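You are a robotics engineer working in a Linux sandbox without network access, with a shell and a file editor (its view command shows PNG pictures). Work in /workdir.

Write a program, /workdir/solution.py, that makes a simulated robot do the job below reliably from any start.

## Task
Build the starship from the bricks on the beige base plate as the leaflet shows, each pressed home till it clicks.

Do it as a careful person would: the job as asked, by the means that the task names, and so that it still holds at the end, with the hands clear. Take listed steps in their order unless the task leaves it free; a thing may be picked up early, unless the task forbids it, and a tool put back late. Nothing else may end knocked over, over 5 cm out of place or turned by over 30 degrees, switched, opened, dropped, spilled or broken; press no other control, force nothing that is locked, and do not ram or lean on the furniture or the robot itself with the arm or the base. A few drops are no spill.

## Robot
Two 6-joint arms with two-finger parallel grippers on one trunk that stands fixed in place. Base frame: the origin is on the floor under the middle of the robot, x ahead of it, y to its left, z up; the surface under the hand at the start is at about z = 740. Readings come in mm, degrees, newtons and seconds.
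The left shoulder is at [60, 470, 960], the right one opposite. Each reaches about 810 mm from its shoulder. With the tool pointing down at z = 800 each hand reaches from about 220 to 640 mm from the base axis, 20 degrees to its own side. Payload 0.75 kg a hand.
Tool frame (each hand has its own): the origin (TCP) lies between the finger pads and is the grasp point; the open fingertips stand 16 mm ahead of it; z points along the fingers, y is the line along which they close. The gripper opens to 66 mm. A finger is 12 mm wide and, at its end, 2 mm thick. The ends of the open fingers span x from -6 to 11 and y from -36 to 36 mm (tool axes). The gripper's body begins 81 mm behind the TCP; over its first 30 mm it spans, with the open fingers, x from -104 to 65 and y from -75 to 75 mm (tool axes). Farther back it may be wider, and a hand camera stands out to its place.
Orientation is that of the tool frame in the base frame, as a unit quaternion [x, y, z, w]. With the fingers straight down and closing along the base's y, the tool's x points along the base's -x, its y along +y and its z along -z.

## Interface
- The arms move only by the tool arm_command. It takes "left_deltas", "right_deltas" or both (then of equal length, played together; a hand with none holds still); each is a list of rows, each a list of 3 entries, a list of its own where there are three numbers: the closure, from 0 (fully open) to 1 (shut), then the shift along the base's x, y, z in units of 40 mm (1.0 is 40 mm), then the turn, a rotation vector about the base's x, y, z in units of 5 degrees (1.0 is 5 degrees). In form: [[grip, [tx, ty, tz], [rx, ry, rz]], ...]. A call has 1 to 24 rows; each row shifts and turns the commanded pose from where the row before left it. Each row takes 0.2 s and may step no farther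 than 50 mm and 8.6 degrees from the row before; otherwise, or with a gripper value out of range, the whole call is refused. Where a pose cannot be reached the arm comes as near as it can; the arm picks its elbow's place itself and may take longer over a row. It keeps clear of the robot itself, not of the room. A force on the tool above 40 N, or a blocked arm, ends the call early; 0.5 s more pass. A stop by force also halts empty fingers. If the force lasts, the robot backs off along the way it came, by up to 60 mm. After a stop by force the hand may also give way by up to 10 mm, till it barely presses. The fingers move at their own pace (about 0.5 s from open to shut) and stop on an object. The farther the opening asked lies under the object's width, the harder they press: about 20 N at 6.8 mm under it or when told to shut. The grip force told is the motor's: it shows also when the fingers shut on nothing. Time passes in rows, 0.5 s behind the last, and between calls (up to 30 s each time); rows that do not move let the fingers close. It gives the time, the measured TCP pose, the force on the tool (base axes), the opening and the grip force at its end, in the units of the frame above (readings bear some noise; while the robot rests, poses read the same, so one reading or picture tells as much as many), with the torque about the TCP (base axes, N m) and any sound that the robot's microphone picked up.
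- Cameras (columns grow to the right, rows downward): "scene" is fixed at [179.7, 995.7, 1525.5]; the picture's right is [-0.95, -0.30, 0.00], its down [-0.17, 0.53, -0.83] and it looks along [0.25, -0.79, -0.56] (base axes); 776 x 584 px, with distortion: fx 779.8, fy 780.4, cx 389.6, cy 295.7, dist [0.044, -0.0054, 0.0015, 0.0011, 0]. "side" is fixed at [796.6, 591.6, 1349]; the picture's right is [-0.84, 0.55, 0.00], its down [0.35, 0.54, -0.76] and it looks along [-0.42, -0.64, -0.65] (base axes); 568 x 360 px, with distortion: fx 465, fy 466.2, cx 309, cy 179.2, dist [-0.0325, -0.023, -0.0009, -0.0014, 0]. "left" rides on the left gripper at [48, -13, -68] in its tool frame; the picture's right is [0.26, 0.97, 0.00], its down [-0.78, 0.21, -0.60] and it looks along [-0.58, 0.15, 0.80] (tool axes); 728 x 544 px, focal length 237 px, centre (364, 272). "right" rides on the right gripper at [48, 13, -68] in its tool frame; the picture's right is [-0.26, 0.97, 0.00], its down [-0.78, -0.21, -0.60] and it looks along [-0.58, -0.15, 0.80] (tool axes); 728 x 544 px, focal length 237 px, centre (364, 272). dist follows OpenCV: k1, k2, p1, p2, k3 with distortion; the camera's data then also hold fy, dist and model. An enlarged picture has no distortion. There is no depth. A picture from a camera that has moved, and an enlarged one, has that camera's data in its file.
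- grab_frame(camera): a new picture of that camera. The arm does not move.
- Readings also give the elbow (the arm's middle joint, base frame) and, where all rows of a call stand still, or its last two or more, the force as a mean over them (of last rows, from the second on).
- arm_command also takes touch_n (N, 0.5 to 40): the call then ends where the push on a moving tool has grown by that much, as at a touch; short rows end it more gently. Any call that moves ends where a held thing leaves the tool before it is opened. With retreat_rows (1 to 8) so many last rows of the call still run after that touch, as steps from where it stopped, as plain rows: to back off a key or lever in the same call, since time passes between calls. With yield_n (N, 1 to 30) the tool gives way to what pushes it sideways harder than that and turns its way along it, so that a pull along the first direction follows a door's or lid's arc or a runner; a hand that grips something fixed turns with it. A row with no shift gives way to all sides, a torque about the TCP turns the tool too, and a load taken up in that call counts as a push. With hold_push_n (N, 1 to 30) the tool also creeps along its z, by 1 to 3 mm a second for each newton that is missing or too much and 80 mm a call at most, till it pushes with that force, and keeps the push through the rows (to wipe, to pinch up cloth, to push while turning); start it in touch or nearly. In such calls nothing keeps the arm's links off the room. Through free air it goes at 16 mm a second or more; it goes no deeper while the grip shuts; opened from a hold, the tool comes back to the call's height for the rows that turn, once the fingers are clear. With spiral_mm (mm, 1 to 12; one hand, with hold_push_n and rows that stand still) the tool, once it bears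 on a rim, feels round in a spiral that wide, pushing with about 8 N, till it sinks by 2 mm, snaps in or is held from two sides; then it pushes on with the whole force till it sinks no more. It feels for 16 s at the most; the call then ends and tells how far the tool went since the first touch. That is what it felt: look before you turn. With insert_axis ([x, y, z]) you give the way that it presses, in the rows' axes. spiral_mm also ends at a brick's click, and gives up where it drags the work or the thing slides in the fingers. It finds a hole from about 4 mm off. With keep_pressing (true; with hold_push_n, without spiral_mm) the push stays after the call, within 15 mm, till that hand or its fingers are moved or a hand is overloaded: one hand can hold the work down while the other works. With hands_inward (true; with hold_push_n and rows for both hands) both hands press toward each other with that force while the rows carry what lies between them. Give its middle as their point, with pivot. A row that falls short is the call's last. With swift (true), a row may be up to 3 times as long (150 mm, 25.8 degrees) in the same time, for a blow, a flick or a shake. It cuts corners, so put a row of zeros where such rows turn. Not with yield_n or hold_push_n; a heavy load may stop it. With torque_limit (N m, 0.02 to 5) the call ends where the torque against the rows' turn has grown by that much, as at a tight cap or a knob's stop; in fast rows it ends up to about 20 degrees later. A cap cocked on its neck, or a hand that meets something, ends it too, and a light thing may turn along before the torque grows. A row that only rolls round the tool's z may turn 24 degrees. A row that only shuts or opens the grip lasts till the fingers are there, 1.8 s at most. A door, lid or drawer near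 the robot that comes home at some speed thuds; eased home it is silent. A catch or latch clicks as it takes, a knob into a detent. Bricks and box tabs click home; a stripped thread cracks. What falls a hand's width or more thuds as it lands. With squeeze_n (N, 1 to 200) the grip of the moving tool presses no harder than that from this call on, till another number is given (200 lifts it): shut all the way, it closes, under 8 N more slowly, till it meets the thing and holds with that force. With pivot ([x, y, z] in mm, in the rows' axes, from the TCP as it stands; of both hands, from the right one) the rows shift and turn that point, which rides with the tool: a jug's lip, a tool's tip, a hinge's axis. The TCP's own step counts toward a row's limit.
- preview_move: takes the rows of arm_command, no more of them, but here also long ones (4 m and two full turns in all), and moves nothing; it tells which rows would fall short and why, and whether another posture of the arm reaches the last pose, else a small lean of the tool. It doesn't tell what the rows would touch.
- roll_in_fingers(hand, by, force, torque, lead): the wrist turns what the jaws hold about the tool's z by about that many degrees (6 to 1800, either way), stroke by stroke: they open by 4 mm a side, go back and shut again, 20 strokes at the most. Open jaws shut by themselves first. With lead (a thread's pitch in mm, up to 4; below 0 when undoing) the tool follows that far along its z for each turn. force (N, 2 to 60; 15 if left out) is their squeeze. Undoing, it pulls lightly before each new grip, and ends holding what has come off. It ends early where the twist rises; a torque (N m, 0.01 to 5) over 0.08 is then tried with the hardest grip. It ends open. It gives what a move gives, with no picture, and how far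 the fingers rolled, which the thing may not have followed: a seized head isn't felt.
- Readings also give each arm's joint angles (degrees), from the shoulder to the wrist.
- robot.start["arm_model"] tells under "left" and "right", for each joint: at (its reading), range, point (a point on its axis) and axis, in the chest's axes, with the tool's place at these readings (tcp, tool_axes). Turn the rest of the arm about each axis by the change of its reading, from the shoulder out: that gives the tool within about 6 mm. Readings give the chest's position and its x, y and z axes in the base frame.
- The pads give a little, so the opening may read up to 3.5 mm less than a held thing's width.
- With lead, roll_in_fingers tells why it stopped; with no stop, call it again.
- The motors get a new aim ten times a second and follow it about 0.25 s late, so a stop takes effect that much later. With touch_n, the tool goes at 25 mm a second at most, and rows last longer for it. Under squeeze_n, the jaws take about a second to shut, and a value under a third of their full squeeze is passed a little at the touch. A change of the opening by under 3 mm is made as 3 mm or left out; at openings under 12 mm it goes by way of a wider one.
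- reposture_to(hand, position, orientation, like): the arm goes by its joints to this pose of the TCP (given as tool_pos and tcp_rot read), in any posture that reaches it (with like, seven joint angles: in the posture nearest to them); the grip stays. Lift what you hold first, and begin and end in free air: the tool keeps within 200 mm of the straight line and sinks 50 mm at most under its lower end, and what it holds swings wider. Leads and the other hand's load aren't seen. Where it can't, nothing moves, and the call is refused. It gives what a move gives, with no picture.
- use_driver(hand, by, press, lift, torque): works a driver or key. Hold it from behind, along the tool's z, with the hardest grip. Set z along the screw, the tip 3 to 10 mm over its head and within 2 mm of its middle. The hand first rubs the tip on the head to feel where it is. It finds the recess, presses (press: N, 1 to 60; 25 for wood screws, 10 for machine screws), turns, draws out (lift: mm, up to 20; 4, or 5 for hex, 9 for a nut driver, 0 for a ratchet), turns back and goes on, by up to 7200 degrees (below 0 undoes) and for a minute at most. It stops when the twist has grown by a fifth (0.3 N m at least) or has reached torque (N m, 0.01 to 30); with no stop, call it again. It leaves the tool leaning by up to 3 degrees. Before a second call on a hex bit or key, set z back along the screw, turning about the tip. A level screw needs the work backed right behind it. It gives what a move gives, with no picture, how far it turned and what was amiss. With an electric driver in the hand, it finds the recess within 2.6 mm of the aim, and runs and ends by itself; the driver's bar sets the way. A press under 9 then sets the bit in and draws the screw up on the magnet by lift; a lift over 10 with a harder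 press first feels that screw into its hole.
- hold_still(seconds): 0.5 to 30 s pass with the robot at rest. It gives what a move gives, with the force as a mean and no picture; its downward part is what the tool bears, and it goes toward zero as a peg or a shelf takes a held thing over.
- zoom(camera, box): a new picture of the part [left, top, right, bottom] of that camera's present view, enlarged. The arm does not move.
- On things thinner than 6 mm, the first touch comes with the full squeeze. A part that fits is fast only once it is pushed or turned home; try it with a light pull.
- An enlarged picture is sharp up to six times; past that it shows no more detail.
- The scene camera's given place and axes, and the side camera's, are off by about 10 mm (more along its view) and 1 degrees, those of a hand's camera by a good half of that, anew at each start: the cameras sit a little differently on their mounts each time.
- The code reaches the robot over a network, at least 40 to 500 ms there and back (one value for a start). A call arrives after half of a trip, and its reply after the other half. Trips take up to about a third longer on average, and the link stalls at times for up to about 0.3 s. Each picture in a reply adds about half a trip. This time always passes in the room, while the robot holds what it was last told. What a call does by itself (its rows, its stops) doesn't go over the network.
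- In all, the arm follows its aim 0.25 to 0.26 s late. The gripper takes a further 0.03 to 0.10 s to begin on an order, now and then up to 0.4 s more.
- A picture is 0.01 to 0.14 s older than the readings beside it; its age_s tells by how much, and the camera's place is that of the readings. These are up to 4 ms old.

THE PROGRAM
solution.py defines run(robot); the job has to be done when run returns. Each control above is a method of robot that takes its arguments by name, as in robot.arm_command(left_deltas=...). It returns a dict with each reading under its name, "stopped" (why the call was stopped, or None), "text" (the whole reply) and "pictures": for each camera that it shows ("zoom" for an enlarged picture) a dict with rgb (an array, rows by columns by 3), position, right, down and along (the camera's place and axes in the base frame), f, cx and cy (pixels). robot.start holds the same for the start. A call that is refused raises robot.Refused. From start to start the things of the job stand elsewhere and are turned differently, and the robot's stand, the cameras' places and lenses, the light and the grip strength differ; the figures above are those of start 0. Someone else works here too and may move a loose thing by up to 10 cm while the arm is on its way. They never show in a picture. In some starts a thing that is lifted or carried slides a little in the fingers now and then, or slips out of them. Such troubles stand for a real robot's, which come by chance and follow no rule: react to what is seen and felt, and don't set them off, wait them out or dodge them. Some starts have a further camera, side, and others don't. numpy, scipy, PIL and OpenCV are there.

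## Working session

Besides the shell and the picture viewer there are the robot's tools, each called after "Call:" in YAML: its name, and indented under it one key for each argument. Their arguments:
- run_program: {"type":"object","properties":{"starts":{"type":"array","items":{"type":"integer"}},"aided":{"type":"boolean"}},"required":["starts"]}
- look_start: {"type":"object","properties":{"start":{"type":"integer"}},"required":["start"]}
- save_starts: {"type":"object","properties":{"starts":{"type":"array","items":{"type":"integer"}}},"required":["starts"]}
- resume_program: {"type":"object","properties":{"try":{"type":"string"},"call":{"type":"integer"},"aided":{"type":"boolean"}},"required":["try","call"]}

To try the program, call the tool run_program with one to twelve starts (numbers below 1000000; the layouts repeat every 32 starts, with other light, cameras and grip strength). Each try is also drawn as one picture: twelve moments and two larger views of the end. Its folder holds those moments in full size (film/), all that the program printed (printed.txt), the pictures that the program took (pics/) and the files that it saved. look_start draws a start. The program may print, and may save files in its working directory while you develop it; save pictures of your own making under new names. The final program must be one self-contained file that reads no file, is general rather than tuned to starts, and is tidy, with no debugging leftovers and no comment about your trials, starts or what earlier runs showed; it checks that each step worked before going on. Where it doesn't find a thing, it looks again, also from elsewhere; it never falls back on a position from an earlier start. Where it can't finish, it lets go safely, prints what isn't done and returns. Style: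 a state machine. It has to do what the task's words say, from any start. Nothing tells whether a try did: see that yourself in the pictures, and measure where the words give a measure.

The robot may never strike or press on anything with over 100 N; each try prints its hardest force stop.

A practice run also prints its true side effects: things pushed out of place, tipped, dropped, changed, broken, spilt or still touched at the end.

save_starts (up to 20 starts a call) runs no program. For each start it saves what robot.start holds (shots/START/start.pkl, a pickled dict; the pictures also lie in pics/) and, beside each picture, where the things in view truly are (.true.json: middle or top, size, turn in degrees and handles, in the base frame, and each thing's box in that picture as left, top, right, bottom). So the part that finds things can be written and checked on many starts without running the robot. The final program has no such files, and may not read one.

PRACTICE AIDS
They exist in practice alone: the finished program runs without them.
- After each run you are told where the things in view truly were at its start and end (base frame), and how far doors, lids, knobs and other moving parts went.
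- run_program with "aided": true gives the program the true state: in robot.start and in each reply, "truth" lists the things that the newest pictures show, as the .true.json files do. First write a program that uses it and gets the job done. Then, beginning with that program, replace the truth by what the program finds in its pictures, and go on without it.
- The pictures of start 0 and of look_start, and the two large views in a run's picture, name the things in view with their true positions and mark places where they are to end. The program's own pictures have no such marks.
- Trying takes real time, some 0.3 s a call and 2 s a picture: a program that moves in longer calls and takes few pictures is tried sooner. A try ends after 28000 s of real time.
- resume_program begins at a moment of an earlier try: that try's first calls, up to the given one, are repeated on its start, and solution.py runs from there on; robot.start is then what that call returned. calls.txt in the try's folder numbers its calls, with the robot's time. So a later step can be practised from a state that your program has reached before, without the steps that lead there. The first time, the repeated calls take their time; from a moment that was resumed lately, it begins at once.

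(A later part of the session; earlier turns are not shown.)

```bash
cd /workdir; ls; wc -l src/*.py dev/*.py; cat build.sh; cat src/a_base.py src/b_shapes.py
```

```text
__pycache__
build.sh
dev
leaflet.png
pics
runs
shots
solution.py
src
start0
truth.py
    85 src/a_base.py
   138 src/b_shapes.py
   224 src/c_picture.py
   287 src/d_arm.py
   142 src/e_finding.py
    14 dev/an7.py
    13 dev/an7b.py
     9 dev/an7c.py
     8 dev/an7d.py
    16 dev/an8.py
     8 dev/an9.py
    43 dev/base0.py
    42 dev/coll.py
   102 dev/common1.py
    15 dev/data.py
    32 dev/env.py
    11 dev/err1.py
    26 dev/err2.py
   149 dev/exp1.py
    16 dev/exp10.py
    87 dev/exp11.py
    24 dev/exp2.py
    67 dev/exp3.py
    11 dev/exp4.py
    17 dev/exp5.py
    78 dev/exp6.py
    30 dev/exp7.py
    22 dev/exp8.py
    46 dev/exp9.py
    61 dev/fing1.py
    19 dev/id2.py
    16 dev/ident.py
    28 dev/kin0.py
    14 dev/mont.py
    37 dev/plate1.py
    33 dev/trace.py
    13 dev/truth.py
     7 dev/v1.py
    17 dev/v2.py
  2007 total
#!/bin/bash
# usage: build.sh [dev files appended after src]
cd /workdir; cat src/*.py "$@" > solution.py; python3 -m py_compile solution.py && wc -l solution.py
import itertools
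from dataclasses import dataclass, field

import cv2
import numpy as np
from scipy.optimize import least_squares
from scipy.spatial import ConvexHull
from scipy.spatial.transform import Rotation

# ---------------------------------------------------------------------------
# Poses (4 x 4 matrices, mm) and angles (degrees)
# ---------------------------------------------------------------------------

X, Y, Z = np.eye(3)


def unit(v):
    v = np.asarray(v, float)
    return v / np.maximum(np.linalg.norm(v, axis=-1, keepdims=True), 1e-9)


def turn(vector):
    """Rotation matrix of a rotation vector in degrees."""
    return cv2.Rodrigues(np.radians(np.asarray(vector, float)))[0]


def turn_of(rotation):
    """Rotation vector, in degrees, of a rotation matrix."""
    return Rotation.from_matrix(rotation).as_rotvec(degrees=True)


def pose(rotation=None, place=(0, 0, 0)):
    result = np.eye(4)
    if rotation is not None:
        result[:3, :3] = rotation
    result[:3, 3] = place
    return result


def inverse(p):
    return pose(p[:3, :3].T, -p[:3, :3].T @ p[:3, 3])


def apply(p, points):
    return np.asarray(points, float) @ p[:3, :3].T + p[:3, 3]


def nudged(p, step):
    """The pose shifted by step[:3] and turned about its own origin by step[3:], in the outer axes."""
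    return pose(turn(step[3:]) @ p[:3, :3], p[:3, 3] + step[:3])


def shifted(p, shift):
    return pose(p[:3, :3], p[:3, 3] + shift)


def difference(a, b):
    """The step that nudges pose b onto pose a."""
    return np.r_[a[:3, 3] - b[:3, 3], turn_of(a[:3, :3] @ b[:3, :3].T)]


def heading_of(v):
    return np.degrees(np.arctan2(v[1], v[0]))


def angle_between(a, b):
    return np.degrees(np.arccos(np.clip(unit(a) @ unit(b), -1, 1)))


def wrap(angle):
    return (angle + 180) % 360 - 180


def turn_onto(a, b):
    """The smallest rotation that takes direction a to direction b."""
    axis = np.cross(a, b)
    if np.linalg.norm(axis) < 1e-9:
        axis = np.cross(a, X if abs(unit(a)[0]) < 0.9 else Y)
    return turn(unit(axis) * angle_between(a, b))


def tool_rotation(heading, tilt=0.0):
    """Fingers down and tilted toward the heading, closing across it."""
    return turn(Z * heading) @ turn(-Y * tilt) @ np.diag([-1.0, 1.0, -1.0])


# ---------------------------------------------------------------------------
# Shapes: the edges that a camera can see of a brick, the plate or a finger
# ---------------------------------------------------------------------------

PITCH, HEIGHT, STUD_RADIUS, STUD_HEIGHT = 8.0, 9.6, 2.4, 1.7
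PLATE_STUDS, PLATE_THICKNESS = 14, 3.2
WALL, LIP, PLAY = 1.3, 1.7, 0.1


class Solid:
    """A convex body with studs on top, and points along its edges."""

    def __init__(self, corners, studs=(), smooth=False, spacing=1.0):
        self.corners = np.array(corners, float)
        self.low, self.high = self.corners.min(0), self.corners.max(0)
        self.studs = np.array(studs, float).reshape(-1, 2)
        self.smooth = smooth
        hull = ConvexHull(self.corners)
        self.planes = np.unique(hull.equations.round(6), axis=0)
        self.rows = []
        for s, (simplex, around) in enumerate(zip(hull.simplices, hull.neighbors)):
            for k, other in enumerate(around):
                first, second = hull.equations[[s, other], :3]
                if other > s and first @ second < 0.97:
                    self.add_line(*self.corners[np.delete(simplex, k)], first, second, spacing)
        top = self.high[2]
        for x, y in self.studs:
            self.add_circle((x, y, top + STUD_HEIGHT), STUD_RADIUS, Z)
            self.add_circle((x, y, top), STUD_RADIUS, Z, hollow=True)
        self.gather()

    def add_line(self, a, b, first, second, spacing=1.0, detail=False):
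        a, b = np.array(a, float), np.array(b, float)
        length = np.linalg.norm(b - a)
        count = max(1, round(length / spacing))
        for t in (np.arange(count) + 0.5) / count:
            self.rows.append([*(a + t * (b - a)), *(b - a) / length, *first, *second, length / count, False, detail])

    def add_circle(self, middle, radius, facing, hollow=False, walled=True, count=12):
        for a in np.arange(count) * 2 * np.pi / count:
            out = np.array([np.cos(a), np.sin(a), 0])
            self.rows.append([*(middle + radius * out), -out[1], out[0], 0, *facing, *(out if walled else facing),
                              2 * np.pi * radius / count, hollow, True])

    def gather(self):
        rows = np.array(self.rows, float)
        self.points, self.tangents, self.first, self.second = (rows[:, k:k + 3] for k in (0, 3, 6, 9))
        self.lengths, self.hollow, self.detail = rows[:, 12], rows[:, 13] > 0, rows[:, 14] > 0

    def hides(self, eye, points, margin=0.0):
        """Which of the points lie behind this body, seen from the eye (all in its own frame)."""
        normals, offsets = self.planes[:, :3], self.planes[:, 3] - margin
        at_point, at_eye = points @ normals.T + offsets + 0.05, normals @ eye + offsets + 0.05
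        crossing = at_point / np.where(np.abs(at_point - at_eye) < 1e-9, 1e-9, at_point - at_eye)
        enter = np.where(at_point > at_eye, crossing, 0).max(1).clip(min=0)
        leave = np.where(at_point <= at_eye, crossing, 1).min(1).clip(max=1)
        return enter < leave

    def studs_hide(self, eye, points):
        """Which of the points lie behind one of the studs."""
        hidden = np.zeros(len(points), bool)
        if not 0 < len(self.studs) <= 12:
            return hidden
        rays = eye - points
        rise = np.where(np.abs(rays[:, 2]) < 1e-6, 1e-6, rays[:, 2])
        for height in (0.5, 1.1, STUD_HEIGHT - 0.05):
            t = (self.high[2] + height - points[:, 2]) / rise
            spots = points[:, None, :2] + (t[:, None] * rays[:, :2])[:, None] - self.studs
            hidden |= (t > 0) & ((spots ** 2).sum(2).min(1) < (STUD_RADIUS - 0.1) ** 2)
        return hidden

    def edges(self, eye):
        """Points, tangents, weights and 'is a detail' of the edges that face the eye (in the body's frame)."""
        rays = unit(eye - self.points)
        a, b = (self.first * rays).sum(1), (self.second * rays).sum(1)
        seen = np.where(self.hollow, np.minimum(a, b) > 0.15, np.maximum(a, b) > 0.03)
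        seen[seen] = ~(self.hides(eye, self.points[seen]) | self.studs_hide(eye, self.points[seen]))
        far_rim_of_stud = self.detail & (b < 0) & (a > 0.3)
        weights = self.lengths * np.linalg.norm(np.cross(self.tangents, rays), axis=1)
        weights *= np.where(far_rim_of_stud, 0.4, 1.0)
        found = self.points[seen], self.tangents[seen], weights[seen], self.detail[seen]
        reach = np.linalg.norm(eye[:2])
        if not self.smooth or reach < 2 * self.high[0]:
            return found
        angles = np.arctan2(eye[1], eye[0]) + np.array([-1, 1]) * np.arccos(self.high[0] / reach)
        flanks = np.array([[self.high[0] * np.cos(t), self.high[0] * np.sin(t), z]
                           for t in angles for z in np.linspace(self.low[2] + 0.6, self.high[2] - 0.6, 8)])
        extra = flanks, np.tile(Z, (16, 1)), np.full(16, 1.2 * reach / np.linalg.norm(eye)), np.zeros(16, bool)
        return tuple(np.concatenate(pair) for pair in zip(found, extra))


def box_corners(low, high):
    return np.array(list(itertools.product(*zip(low, high))), float)


def stud_grid(along, across):
    return [((i - (along - 1) / 2) * PITCH, (j - (across - 1) / 2) * PITCH)
            for i in range(along) for j in range(across)]


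def brick_shape(length, form):
    """A brick two studs wide. Its origin is the middle of its body; a slope falls toward +x."""
    x, y, z = length * PITCH / 2 - PLAY, PITCH - PLAY, HEIGHT / 2
    studs = stud_grid(length, 2)
    if form == "round":
        ring = np.arange(40) * np.pi / 20
        corners = [(y * np.cos(a), y * np.sin(a), h) for a in ring for h in (-z, z)]
    elif form == "slope":
        profile = [(-x, -z), (x, -z), (x, LIP - z), (PITCH - x - PLAY, z), (-x, z)]
        corners, studs = [(u, v, w) for u, w in profile for v in (-y, y)], studs[:2]
    else:
        corners = box_corners((-x, -y, -z), (x, y, z))
    shape = Solid(corners, studs, smooth=form == "round")
    if form == "round":
        shape.add_circle((0, 0, -z), y - WALL, -Z, walled=False, count=32)
    else:
        inner = np.array([(1, 1), (-1, 1), (-1, -1), (1, -1)]) * (x - WALL, y - WALL)
        for a, b in zip(inner, np.roll(inner, 1, axis=0)):
            shape.add_line((*a, -z), (*b, -z), -Z, -Z, detail=True)
    for (u, _), radius in itertools.product(stud_grid(length - 1, 1), (3.25, STUD_RADIUS)):
        shape.add_circle((u, 0, -z), radius, -Z, walled=False)
    shape.gather()
    shape.form, shape.length = form, length
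    shape.symmetry = 1 if form == "slope" else 4 if length == 2 else 2
    shape.extremes = np.vstack([shape.corners, shape.points[shape.points[:, 2] > z + 1]])
    return shape


SHAPES = {
    "2x2": brick_shape(2, "box"), "2x3": brick_shape(3, "box"), "2x4": brick_shape(4, "box"),
    "2x6": brick_shape(6, "box"), "2x2 slope": brick_shape(2, "slope"), "2x3 slope": brick_shape(3, "slope"),
    "round": brick_shape(2, "round"),
}
PLATE_HALF = PLATE_STUDS * PITCH / 2 - PLAY
PLATE = Solid(box_corners((-PLATE_HALF, -PLATE_HALF, -PLATE_THICKNESS), (PLATE_HALF, PLATE_HALF, 0)),
              stud_grid(PLATE_STUDS, PLATE_STUDS))
```

```bash
cd /workdir; cat src/c_picture.py
```

```text
# ---------------------------------------------------------------------------
# Pictures, and fitting shapes to their edges
# ---------------------------------------------------------------------------


def sample(image, spots):
    """Values of the image at an array (..., 2) of pixel places; zero outside."""
    flat = np.float32(spots).reshape(-1, 2)
    rows = np.pad(flat, ((0, -len(flat) % 512 + 512), (0, 0))).reshape(-1, 512, 2)
    values = cv2.remap(image, rows, None, cv2.INTER_LINEAR, borderMode=cv2.BORDER_CONSTANT)
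    return values.reshape(-1, *image.shape[2:])[:len(flat)].reshape(*spots.shape[:-1], *image.shape[2:])


def brightened(rgb):
    """The image with its dark tones spread out."""
    return np.float32(255 * (np.arange(256) / 255) ** 0.7)[rgb]


class Picture:
    """An image with its pinhole camera; 'free' marks the pixels that show the scene."""

    def __init__(self, rgb, focal, centre, camera, free=None):
        self.rgb, self.focal, self.centre, self.camera = rgb, focal, np.array(centre, float), camera
        self.size = np.array(rgb.shape[1::-1])
        self.free = np.ones(rgb.shape[:2], np.uint8) if free is None else free
        self._slopes = None

    @property
    def eye(self):
        return self.camera[:3, 3]

    def unmasked(self):
        return Picture(self.rgb, self.focal, self.centre, self.camera)

    def matrix(self):
        return np.array([[self.focal, 0, self.centre[0]], [0, self.focal, self.centre[1]], [0, 0, 1]])

    def project(self, points):
        local = apply(inverse(self.camera), points)
        return local[..., :2] / np.maximum(local[..., 2:], 1e-3) * self.focal + self.centre

    def ray(self, pixel):
        flat = (np.asarray(pixel, float) - self.centre) / self.focal
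        return np.concatenate([flat, np.ones_like(flat[..., :1])], -1) @ self.camera[:3, :3].T

    def on_level(self, pixel, height):
        ray = self.ray(pixel)
        return self.eye + ray * (height - self.eye[2]) / ray[..., 2:]

    def shows(self, points):
        return sample(self.free, self.project(points)) > 0

    def scale_at(self, point):
        """Pixels per mm at a point."""
        return self.focal / max(apply(inverse(self.camera), point)[2], 1.0)

    def redrawn(self, camera, focal, centre, size, scale):
        """The view from the same eye with other axes and another lens; scale is new pixels per old pixel."""
        new = Picture(np.zeros((size[1], size[0], 3), np.float32), focal, centre, camera)
        warp = new.matrix() @ camera[:3, :3].T @ self.camera[:3, :3] @ np.linalg.inv(self.matrix())
        source = np.float32(self.rgb)
        if scale < 0.9:
            source = cv2.GaussianBlur(source, (0, 0), 0.45 / scale)
        new.rgb = cv2.warpPerspective(source, warp, size, flags=cv2.INTER_CUBIC, borderMode=cv2.BORDER_REPLICATE)
        new.free = cv2.warpPerspective(self.free, warp, size, flags=cv2.INTER_NEAREST)
        return new

    def aimed(self, point, radius, scale):
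        """A cut-out that looks straight at a point, so many mm around it, at so many pixels per mm."""
        rotation = turn_onto(self.camera[:3, 2], unit(point - self.eye)) @ self.camera[:3, :3]
        half = int(radius * scale)
        return self.redrawn(pose(rotation, self.eye), scale * np.linalg.norm(point - self.eye), (half, half),
                            (2 * half + 1, 2 * half + 1), scale / self.scale_at(point))

    def slopes(self):
        """The colour gradients along columns and rows, in units of the picture's grain."""
        if self._slopes is None:
            smooth = cv2.GaussianBlur(np.float32(self.rgb), (0, 0), 1.0)
            slopes = [cv2.Sobel(smooth, cv2.CV_32F, *order, scale=1 / 8) for order in ((1, 0), (0, 1))]
            slopes = [g - cv2.GaussianBlur(np.clip(g, -1.5, 1.5), (0, 0), 4) for g in slopes]
            size = np.sqrt((slopes[0] ** 2 + slopes[1] ** 2).sum(2))[self.free > 0]
            grain = max(np.percentile(size, 35), 0.25) if size.size else 1.0
            self._slopes = [g / grain for g in slopes]
        return self._slopes

    def edge_strength(self, spots, normals):
        """How sharply the colour changes along the normals, and not across them. spots: (n, steps, 3, 2)."""
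        gx, gy = (sample(g, spots).mean(2) for g in self.slopes())
        nx, ny = normals[:, 0, None, None], normals[:, 1, None, None]
        along, across = ((gx * nx + gy * ny) ** 2).sum(2), ((gy * nx - gx * ny) ** 2).sum(2)
        return np.sqrt(np.maximum(along - 2 * across, 0))


def belief(strength):
    """From 0 (grain) to 1 (surely an edge)."""
    return strength ** 2 / (strength ** 2 + 9)


def visible_edges(picture, parts, where, blockers=(), details=True):
    """Edge points of a group of (solid, pose in the group) that the picture shows, in the group's frame."""
    eye = apply(inverse(where), picture.eye)
    others = [(s, inverse(p), 0.0) for s, p in parts] + [(s, inverse(p) @ where, m) for s, p, m in blockers]
    found = []
    for index, (solid, local) in enumerate(parts):
        points, tangents, weights, detail = solid.edges(apply(inverse(local), eye))
        points, tangents = apply(local, points), tangents @ local[:3, :3].T
        keep = picture.shows(apply(where, points)) & (details | ~detail)
        for k, (other, into, margin) in enumerate(others):
            if k != index and keep.any():
                keep[keep] = ~other.hides(apply(into, eye), apply(into, points[keep]), margin)
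        found.append((points[keep], tangents[keep], weights[keep], detail[keep], np.full(keep.sum(), index)))
    return [np.concatenate(column) for column in zip(*found)]


def search_edges(picture, points, tangents, reach):
    """For each point: its pixel, the edge's normal, and the offset and belief of the best edge within reach."""
    pixels = picture.project(points)
    along = unit(picture.project(points + 0.1 * tangents) - pixels)
    normals = np.c_[-along[:, 1], along[:, 0]]
    steps = np.arange(-np.ceil(reach) - 1, np.ceil(reach) + 2)
    spots = (pixels[:, None, None] + steps[None, :, None, None] * normals[:, None, None]
             + np.array([-1.5, 0, 1.5])[None, None, :, None] * along[:, None, None])
    strength = picture.edge_strength(spots, normals)
    before, here, after = strength[:, :-2], strength[:, 1:-1], strength[:, 2:]
    offsets = steps[1:-1] + (0.5 * (after - before) / np.maximum(2 * here - before - after, 1e-6)).clip(-0.5, 0.5)
    beliefs = belief(here) * (here >= before) * (here >= after)
    best = (beliefs * here ** 0.15 * np.exp(-(offsets / reach) ** 2)).argmax(1)
    rows = np.arange(len(points))
    return pixels, normals, offsets[rows, best], beliefs[rows, best]


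def pixel_rates(picture, points, normals):
    """How far each point moves along its normal in the picture per mm of shift along the outer axes."""
    local = apply(inverse(picture.camera), points)
    rates = np.c_[normals, -(normals * local[:, :2]).sum(1) / local[:, 2]] * picture.focal / local[:, 2:]
    return rates @ picture.camera[:3, :3].T


@dataclass
class Fit:
    pose: np.ndarray
    score: float = -1e9     # mm of edge found, less a toll for what is missing
    share: float = 0.0      # part of all edges that is found
    outline: float = 0.0    # the same for the bodies' own edges, without studs
    by_part: dict = field(default_factory=dict)


def rate_pose(picture, parts, where, blockers=(), slack=0.25):
    """How well the edges of the parts, at this pose, lie on edges in the picture."""
    points, tangents, weights, detail, owner = visible_edges(picture, parts, where, blockers)
    if len(points) < 8:
        return Fit(where)
    reach = max(1.2, slack * picture.scale_at(where[:3, 3]))
    _, _, offsets, beliefs = search_edges(picture, apply(where, points), tangents @ where[:3, :3].T, 1.5 * reach)
    found = beliefs * np.exp(-0.5 * (offsets / reach) ** 2)

    def share(chosen):
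        return (weights * found)[chosen].sum() / max(weights[chosen].sum(), 1e-6)

    by_part = {k: (share(owner == k), weights[owner == k].sum()) for k in np.unique(owner)}
    return Fit(where, (weights * (found - 0.4)).sum(), share(owner >= 0), share(~detail), by_part)


def fit_pose(picture, parts, where, spread, reaches, blockers=(), prior=None, details=True):
    """Moves a group of solids till its edges lie on the picture's.

    spread: how far (mm, degrees; six numbers or a stiffness matrix) the pose may be from the prior.
    reaches: how far, in mm, edges are looked for in each round.
    """
    prior = where if prior is None else prior
    stiffness = np.diag(1 / np.square(spread)) if np.ndim(spread) == 1 else spread
    scale = picture.scale_at(where[:3, 3])
    for reach in reaches:
        local, tangents, weights, _, _ = visible_edges(picture, parts, where, blockers, details)
        if len(local) < 8:
            return Fit(where)
        reach, points = max(1.5, reach * scale), apply(where, local)
        _, normals, offsets, beliefs = search_edges(picture, points, tangents @ where[:3, :3].T, reach)
        rates = pixel_rates(picture, points, normals)
        jacobian = np.c_[rates, np.radians(np.cross(points - where[:3, 3], rates))]
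        step, drift = np.zeros(6), difference(where, prior)
        for tolerance in reach * np.array([0.7, 0.4, 0.25, 0.2]):
            misfit = (offsets - jacobian @ step) / max(tolerance, 0.5)
            trust = weights * beliefs ** 2 / (1 + misfit ** 2) ** 2 / max(1.0, 0.4 * reach) ** 2
            step = np.linalg.solve(jacobian.T * trust @ jacobian + stiffness,
                                   jacobian.T @ (trust * offsets) - stiffness @ drift)
        where = nudged(where, step)
    return rate_pose(picture, parts, where, blockers)


class EdgeMaps:
    """A picture's edges, sorted by direction and widened, for trying many poses at once."""
    DIRECTIONS = 12

    def __init__(self, picture, widen, reach):
        self.picture, self.reach = picture, reach
        gx, gy = picture.slopes()
        xx, xy, yy = (gx * gx).sum(2), (gx * gy).sum(2), (gy * gy).sum(2)
        maps = []
        for a in np.arange(self.DIRECTIONS) * np.pi / self.DIRECTIONS:
            along = xx * np.cos(a) ** 2 + 2 * xy * np.cos(a) * np.sin(a) + yy * np.sin(a) ** 2
            found = belief(np.sqrt(np.maximum(along - 5 * (xx + yy - along), 0))).astype(np.float32)
            if widen > 1:
                found = cv2.dilate(found, np.ones((widen, widen), np.uint8))
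            found = (cv2.GaussianBlur(found, (0, 0), 0.7) - 0.4) * picture.free
            maps.append(np.pad(found, reach))
        self.windows = np.lib.stride_tricks.sliding_window_view(np.array(maps), (2 * reach + 1,) * 2, axis=(1, 2))

    def scores(self, points, tangents, weights):
        """The score of these edge points for each shift of up to 'reach' pixels."""
        pixels = self.picture.project(points)
        along = self.picture.project(points + 0.1 * tangents) - pixels
        direction = np.round(np.arctan2(along[:, 0], -along[:, 1]) / np.pi * self.DIRECTIONS).astype(int)
        pixels = np.round(pixels).astype(int)
        inside = ((pixels >= 0) & (pixels < self.picture.size)).all(1)
        windows = self.windows[direction[inside] % self.DIRECTIONS, pixels[inside, 1], pixels[inside, 0]]
        return np.tensordot(np.float32(weights[inside]), windows, 1)

    def best_shift(self, points, tangents, weights):
        scores = self.scores(points, tangents, weights)
        row, column = np.unravel_index(scores.argmax(), scores.shape)
        return scores[row, column], np.array([column, row]) - self.reach
```

```bash
cd /workdir; cat src/d_arm.py
```

```text
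# ---------------------------------------------------------------------------
# The arms
# ---------------------------------------------------------------------------

FULL_OPENING = 66.0
TIP = 16.0                  # the fingers end this far ahead of the TCP
TIP_X = (-2.17, 7.82)       # and span this part of the tool's x
MAX_STRETCH = 594.0         # from shoulder to wrist
TRAVEL_Z = 850.0
STIFFNESS = np.array([1.6, 4.6, 4.0, 0.6, 1.5, 0.5])        # of each joint, N m a degree
JITTER = np.array([0.09, 0.17, 0.22, 0.13, 0.22, 0.2])      # degrees by which a joint that moves misses
DRIFT = np.array([0.03, 0.02, 0.1, 0.07, 0.15, 0.1])        # and by which one that should stand moves


def finger_corners(opening, side, length=38.0):
    """The wedge at the end of one finger, in the tool frame: four corners at the tip, then four farther back."""
    return np.array([(x, side * (opening / 2 + y), TIP - back)
                     for back in (0.0, length)
                     for x in (TIP_X[0] - 0.358 * back, TIP_X[1] + 0.195 * back)
                     for y in (0.099 * back, 1.61 + 0.45 * back)])


def finger_outline(opening, side):
    """A finger with those of its edges that the hand camera sees."""
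    corners = finger_corners(opening, side)
    finger = Solid(corners)
    finger.rows = []
    for a, b, part in ((0, 2, 1.0), (2, 3, 1.0), (0, 4, 1.0), (3, 7, 1.0), (2, 6, 0.6)):
        finger.add_line(corners[a], corners[a] + part * (corners[b] - corners[a]), X, X)
    finger.gather()
    return finger


class Chain:
    """The kinematics of one arm."""
    MOVING = [0, 1, 3, 4, 5, 6]

    def __init__(self, start, side):
        model, chest = start["arm_model"][side], pose(np.transpose(start["chest axes"]), start["chest position"])
        self.rest, self.range = (np.array(model[key])[self.MOVING] for key in ("at", "range"))
        self.points = apply(chest, model["point"])[self.MOVING]
        self.axes = unit(np.array(model["axis"])[self.MOVING] @ chest[:3, :3].T)
        self.home = chest @ pose(Rotation.from_matrix(np.transpose(model["tool_axes"])).as_matrix(), model["tcp"])
        self.shoulder = self.points[1]
        self.wrist = apply(inverse(self.home), self.points[4])

    def forward(self, joints):
        """The tool's pose, and its step (mm, degrees) for a degree of each joint."""
        moved, axes, points = np.eye(4), [], []
        for axis, point, angle in zip(self.axes, self.points, joints - self.rest):
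            axes.append(moved[:3, :3] @ axis)
            points.append(apply(moved, point))
            rotation = turn(axis * angle)
            moved = moved @ pose(rotation, point - rotation @ point)
        tool = moved @ self.home
        return tool, np.c_[np.radians(np.cross(axes, tool[:3, 3] - points)), axes].T

    def tool(self, joints):
        return self.forward(joints)[0]

    def solve(self, target, seed=None):
        """Joint angles for a pose of the tool."""
        joints = self.first_guess(target) if seed is None else np.array(seed, float)
        for _ in range(30):
            tool, rates = self.forward(joints)
            error = difference(target, tool)
            if np.abs(error).max() < 1e-3:
                break
            step = np.linalg.solve(rates.T @ rates + 1e-4 * np.eye(6), rates.T @ error)
            joints += step * min(1.0, 15 / np.abs(step).max())
        return joints

    def first_guess(self, target):
        joints = self.rest.copy()
        swing = wrap(self.bearing(apply(target, self.wrist)) - self.bearing(self.points[4]))
        roll = wrap(heading_of(target[:3, 1]) - heading_of(self.home[:3, 1]) - swing)
        joints[0] += swing * self.axes[0, 2]
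        joints[5] = wrap(joints[5] + roll * self.axes[5, 2])
        return joints

    def bearing(self, point):
        return heading_of(point[:2] - self.shoulder[:2])

    def stretch(self, tool):
        return np.linalg.norm(apply(tool, self.wrist) - self.shoulder)


class Slack:
    """How far each joint trails its aim: a sag, and a band of friction to either side of it."""
    PRIOR = np.array([[0, -1.1, -0.6, 0, 0, 0], [0.1, 0.85, 0.35, 0.15, 0.2, 0.15]]).T

    def __init__(self):
        self.state = self.PRIOR.copy()
        self.spread = np.array([np.diag([s * s, 0.1 * s * s]) for s in self.state[:, 1]])

    def lead(self, directions):
        return self.state[:, 0] + self.state[:, 1] * directions

    def learn(self, directions, trail, travel):
        """Takes in how far the joints trail after they were asked to go in these directions."""
        self.spread[:, 0, 0] += self.PRIOR[:, 1] ** 2 * min(0.002 + 0.003 * travel, 0.2)
        for k in np.flatnonzero(directions):
            row = np.array([1.0, directions[k]])
            gain = self.spread[k] @ row / (row @ self.spread[k] @ row + JITTER[k] ** 2)
            self.state[k] += gain * np.clip(trail[k] - row @ self.state[k], -0.7, 0.7)
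            self.spread[k] -= np.outer(gain, row @ self.spread[k])
        self.state[:, 1] = self.state[:, 1].clip(0.3 * self.PRIOR[:, 1], 2 * self.PRIOR[:, 1])


def camera_pose(data):
    axes = np.transpose([data["right"], data["down"], data["along"]])
    return pose(Rotation.from_matrix(axes).as_matrix(), data["position"])


class Arm:
    """One arm with its hand and camera. Poses are true ones: the readings, corrected by the calibration."""

    def __init__(self, robot, side):
        self.robot, self.side = robot, side
        self.sign = 1 if side == "left" else -1
        self.chain, self.slack = Chain(robot.start, side), Slack()
        self.offsets, self.grip = np.zeros(6), 0.0
        self.note(robot.start)
        self.aim = self.joints.copy()
        lens = robot.start["pictures"][side]
        self.told_mount = inverse(self.chain.tool(self.joints)) @ camera_pose(lens)
        self.mount = self.told_mount.copy()
        self.lens = Picture(lens["rgb"], lens["f"], (lens["cx"], lens["cy"]), None)

    def note(self, reply):
        """Takes over the readings of a reply."""
        self.reply = reply
        joints = np.array(self.reading("joint angles"))[Chain.MOVING]
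        tool, rates = self.chain.forward(joints)
        told = pose(Rotation.from_quat(self.reading("tcp_rot")).as_matrix(), self.reading("tool_pos"))
        self.joints = joints + np.linalg.solve(rates.T @ rates + np.eye(6), rates.T @ difference(told, tool))
        self.opening = self.reading("grip_width")

    def reading(self, name):
        return self.reply[f"{self.side}_{name}"]

    @property
    def tool(self):
        return self.chain.tool(self.joints + self.offsets)

    def joints_for(self, target, seed=None):
        return self.chain.solve(target, None if seed is None else seed + self.offsets) - self.offsets

    def set_opening(self, opening):
        self.grip = float(np.clip(1 - opening / FULL_OPENING, 0, 1))

    def send(self, steps, **options):
        """Plays steps (mm, degrees) as rows. Tells whether all of them ran."""
        rows = [[self.grip, (step[:3] / 40).tolist(), (step[3:] / 5).tolist()] for step in np.array(steps, float)]
        for first in range(0, len(rows), 24):
            self.note(self.robot.arm_command(**{f"{self.side}_deltas": rows[first:first + 24]}, **options))
            if self.reply["stopped"]:
                self.aim = self.joints + self.slack.lead(0)
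                return False
        return True

    def play(self, aims, pause=0, **options):
        """Leads the joints' aims through these angles, one row each."""
        tools = [self.chain.tool(aim) for aim in (self.aim, *aims)]
        steps = []
        for a, b in zip(tools, tools[1:]):
            step = difference(b, a)
            count = int(max(np.linalg.norm(step[:3]) / 48, np.linalg.norm(step[3:]) / 8.4)) + 1
            steps += [step / count] * count
        self.aim = aims[-1]
        return self.send(steps + [np.zeros(6)] * pause, **options)

    def follow(self, path, learn=True, pause=2, **options):
        """Takes the joints along a path, with each aim leading by its joint's slack."""
        start = self.joints
        directions = np.sign(np.diff([start, *path], axis=0).round(2))
        done = self.play(path + self.slack.lead(directions), pause, **options)
        if done and learn:
            self.slack.learn(directions[-1], self.aim - self.joints, np.abs(self.joints - start)[1:5].sum())
        return done

    def glide(self, target, stride=20.0, **options):
        """Goes straight to the target."""
        start, path = self.tool, [self.joints]
        step = difference(target, start)
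        count = int(max(np.linalg.norm(step[:3]) / stride, np.linalg.norm(step[3:]) / 6)) + 1
        for k in range(1, count + 1):
            path.append(self.joints_for(nudged(start, step * k / count), path[-1]))
        return self.follow(np.array(path[1:]), **options)

    def rates_at(self, point):
        """The step of a point of the tool (given in the tool frame) for a degree of each joint."""
        tool, rates = self.chain.forward(self.joints + self.offsets)
        rates[:3] += np.radians(np.cross(rates[3:].T, tool[:3, :3] @ point)).T
        return rates

    def miss(self, target, point):
        """The step that is left for that point to the target."""
        return difference(target @ pose(None, point), self.tool @ pose(None, point))

    def trim(self, target, point, tolerances, **options):
        """One small correction, by those joints whose move gains more than their jitter costs."""
        rates, error = self.rates_at(point) / np.c_[tolerances], self.miss(target, point) / tolerances
        best = np.inf, None
        for chosen in itertools.product((False, True), repeat=6):
            used = rates * chosen
            change = np.linalg.solve(used.T @ used + 0.05 * np.eye(6), used.T @ error)
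            cost = np.square(error - used @ change).sum() + np.square(rates * np.where(chosen, JITTER, DRIFT)).sum()
            if any(chosen) and cost < best[0]:
                best = cost, change
        return self.follow(np.array([self.joints + best[1]]), pause=1, **options)

    def settle(self, target, point, tolerances, rounds=8, **options):
        """Corrects the pose till the point is within the tolerances (mm and degrees, base axes)."""
        for _ in range(rounds):
            if np.linalg.norm(self.miss(target, point) / tolerances) < 1:
                return True
            if not self.trim(target, point, tolerances, **options):
                break
        return np.linalg.norm(self.miss(target, point) / tolerances) < 1

    def push(self, force, point, shift=(0, 0, 0), rows=1, pause=2):
        """Sets the aims so that the point, after this shift, bears on what it touches with the force (N)."""
        rates = self.rates_at(point)
        torques = np.degrees(rates[:3].T @ force) / 1000
        aim = self.joints + np.linalg.solve(rates, np.r_[shift, 0, 0, 0]) + self.slack.lead(0) + torques / STIFFNESS
        return self.play(np.linspace(self.aim, aim, rows + 1)[1:], pause)

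    def swing(self, target):
        """Goes to the target by the joints, through free air."""
        joints = self.joints_for(target)
        self.aim = joints + self.slack.lead(np.sign(joints - self.joints))
        self.slack.learn(np.zeros(6), None, np.abs(joints - self.joints)[1:5].sum())
        aim = self.chain.tool(self.aim)
        self.note(self.robot.reposture_to(
            hand=self.side, position=aim[:3, 3].tolist(), orientation=Rotation.from_matrix(aim[:3, :3]).as_quat().tolist(),
            like=np.insert(self.aim, 2, 0.0).tolist()))
        return not self.reply["stopped"]

    def move_fingers(self, opening, **options):
        self.set_opening(opening)
        return self.send([np.zeros(6)] * 2, **options)

    def look(self, points):
        """An enlarged picture of the part of the hand camera's view that holds the points."""
        self.lens.camera = self.tool @ self.mount
        size = self.lens.size
        pixels = self.lens.project(points).clip(0, size)
        part = np.clip((np.ptp(pixels, axis=0) / size).max(), 1 / 6, 1)
        corner = np.clip((pixels.min(0) + pixels.max(0) - part * size) / 2, 0, size * (1 - part))
        return self.zoom([*corner, *(corner + part * size)])

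    def zoom(self, box):
        data = self.robot.zoom(camera=self.side, box=[int(b) for b in box])["pictures"]["zoom"]
        self.joints = self.chain.solve(camera_pose(data) @ inverse(self.told_mount), self.joints)
        picture = Picture(brightened(data["rgb"]), data["f"], (data["cx"] - 0.5, data["cy"] - 0.5), self.tool @ self.mount)
        for side in (-1, 1):
            corners = picture.project(apply(self.tool, finger_corners(self.opening, side, 45.0)))
            outline = cv2.convexHull(np.int32(corners.clip(-9999, 9999)))
            cv2.fillConvexPoly(picture.free, outline, 0)
            cv2.polylines(picture.free, [outline], True, 0, int(picture.focal / 60) + 1)
        return picture

    def fingers(self, margin=0.5):
        """The fingers, as things that block the view."""
        return [(Solid(finger_corners(self.opening, side, 45.0), spacing=99), self.tool, margin) for side in (-1, 1)]

    def calibrate_camera(self):
        """Finds the camera's true place on the hand from a picture of the fingers."""
        self.move_fingers(48.0)
        picture = self.look(apply(self.tool, box_corners((-15, -42, -8), (25, 42, 30))))
        picture = Picture(picture.rgb, picture.focal, picture.centre, self.told_mount)
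        parts = [(finger_outline(self.opening, side), np.eye(4)) for side in (-1, 1)]
        points, tangents, weights, _, _ = visible_edges(picture, parts, np.eye(4))
        near_tip = points[:, 2] > 0
        maps, guesses = EdgeMaps(picture, 5, 150), []
        middle, sight = np.array([3.0, 0, 10]), unit([3.0, 0, 10] - picture.eye)
        for depth in np.arange(-21, 22, 3.0):
            score, shift = maps.best_shift(points[near_tip] + depth * sight, tangents[near_tip], weights[near_tip])
            sideways = picture.camera[:3, :2] @ shift / picture.scale_at(middle + depth * sight)
            guesses.append((score, pose(None, depth * sight + sideways)))
        guesses.sort(key=lambda guess: -guess[0])
        fit = max((fit_pose(picture, parts, guess, [8] * 3 + [0.6] * 3, [2.5, 2, 1.5, 1, 0.7, 0.5, 0.4],
                            prior=np.eye(4)) for _, guess in guesses[:4]), key=lambda fit: fit.score)
        self.mount = inverse(fit.pose) @ self.told_mount
        return fit
```

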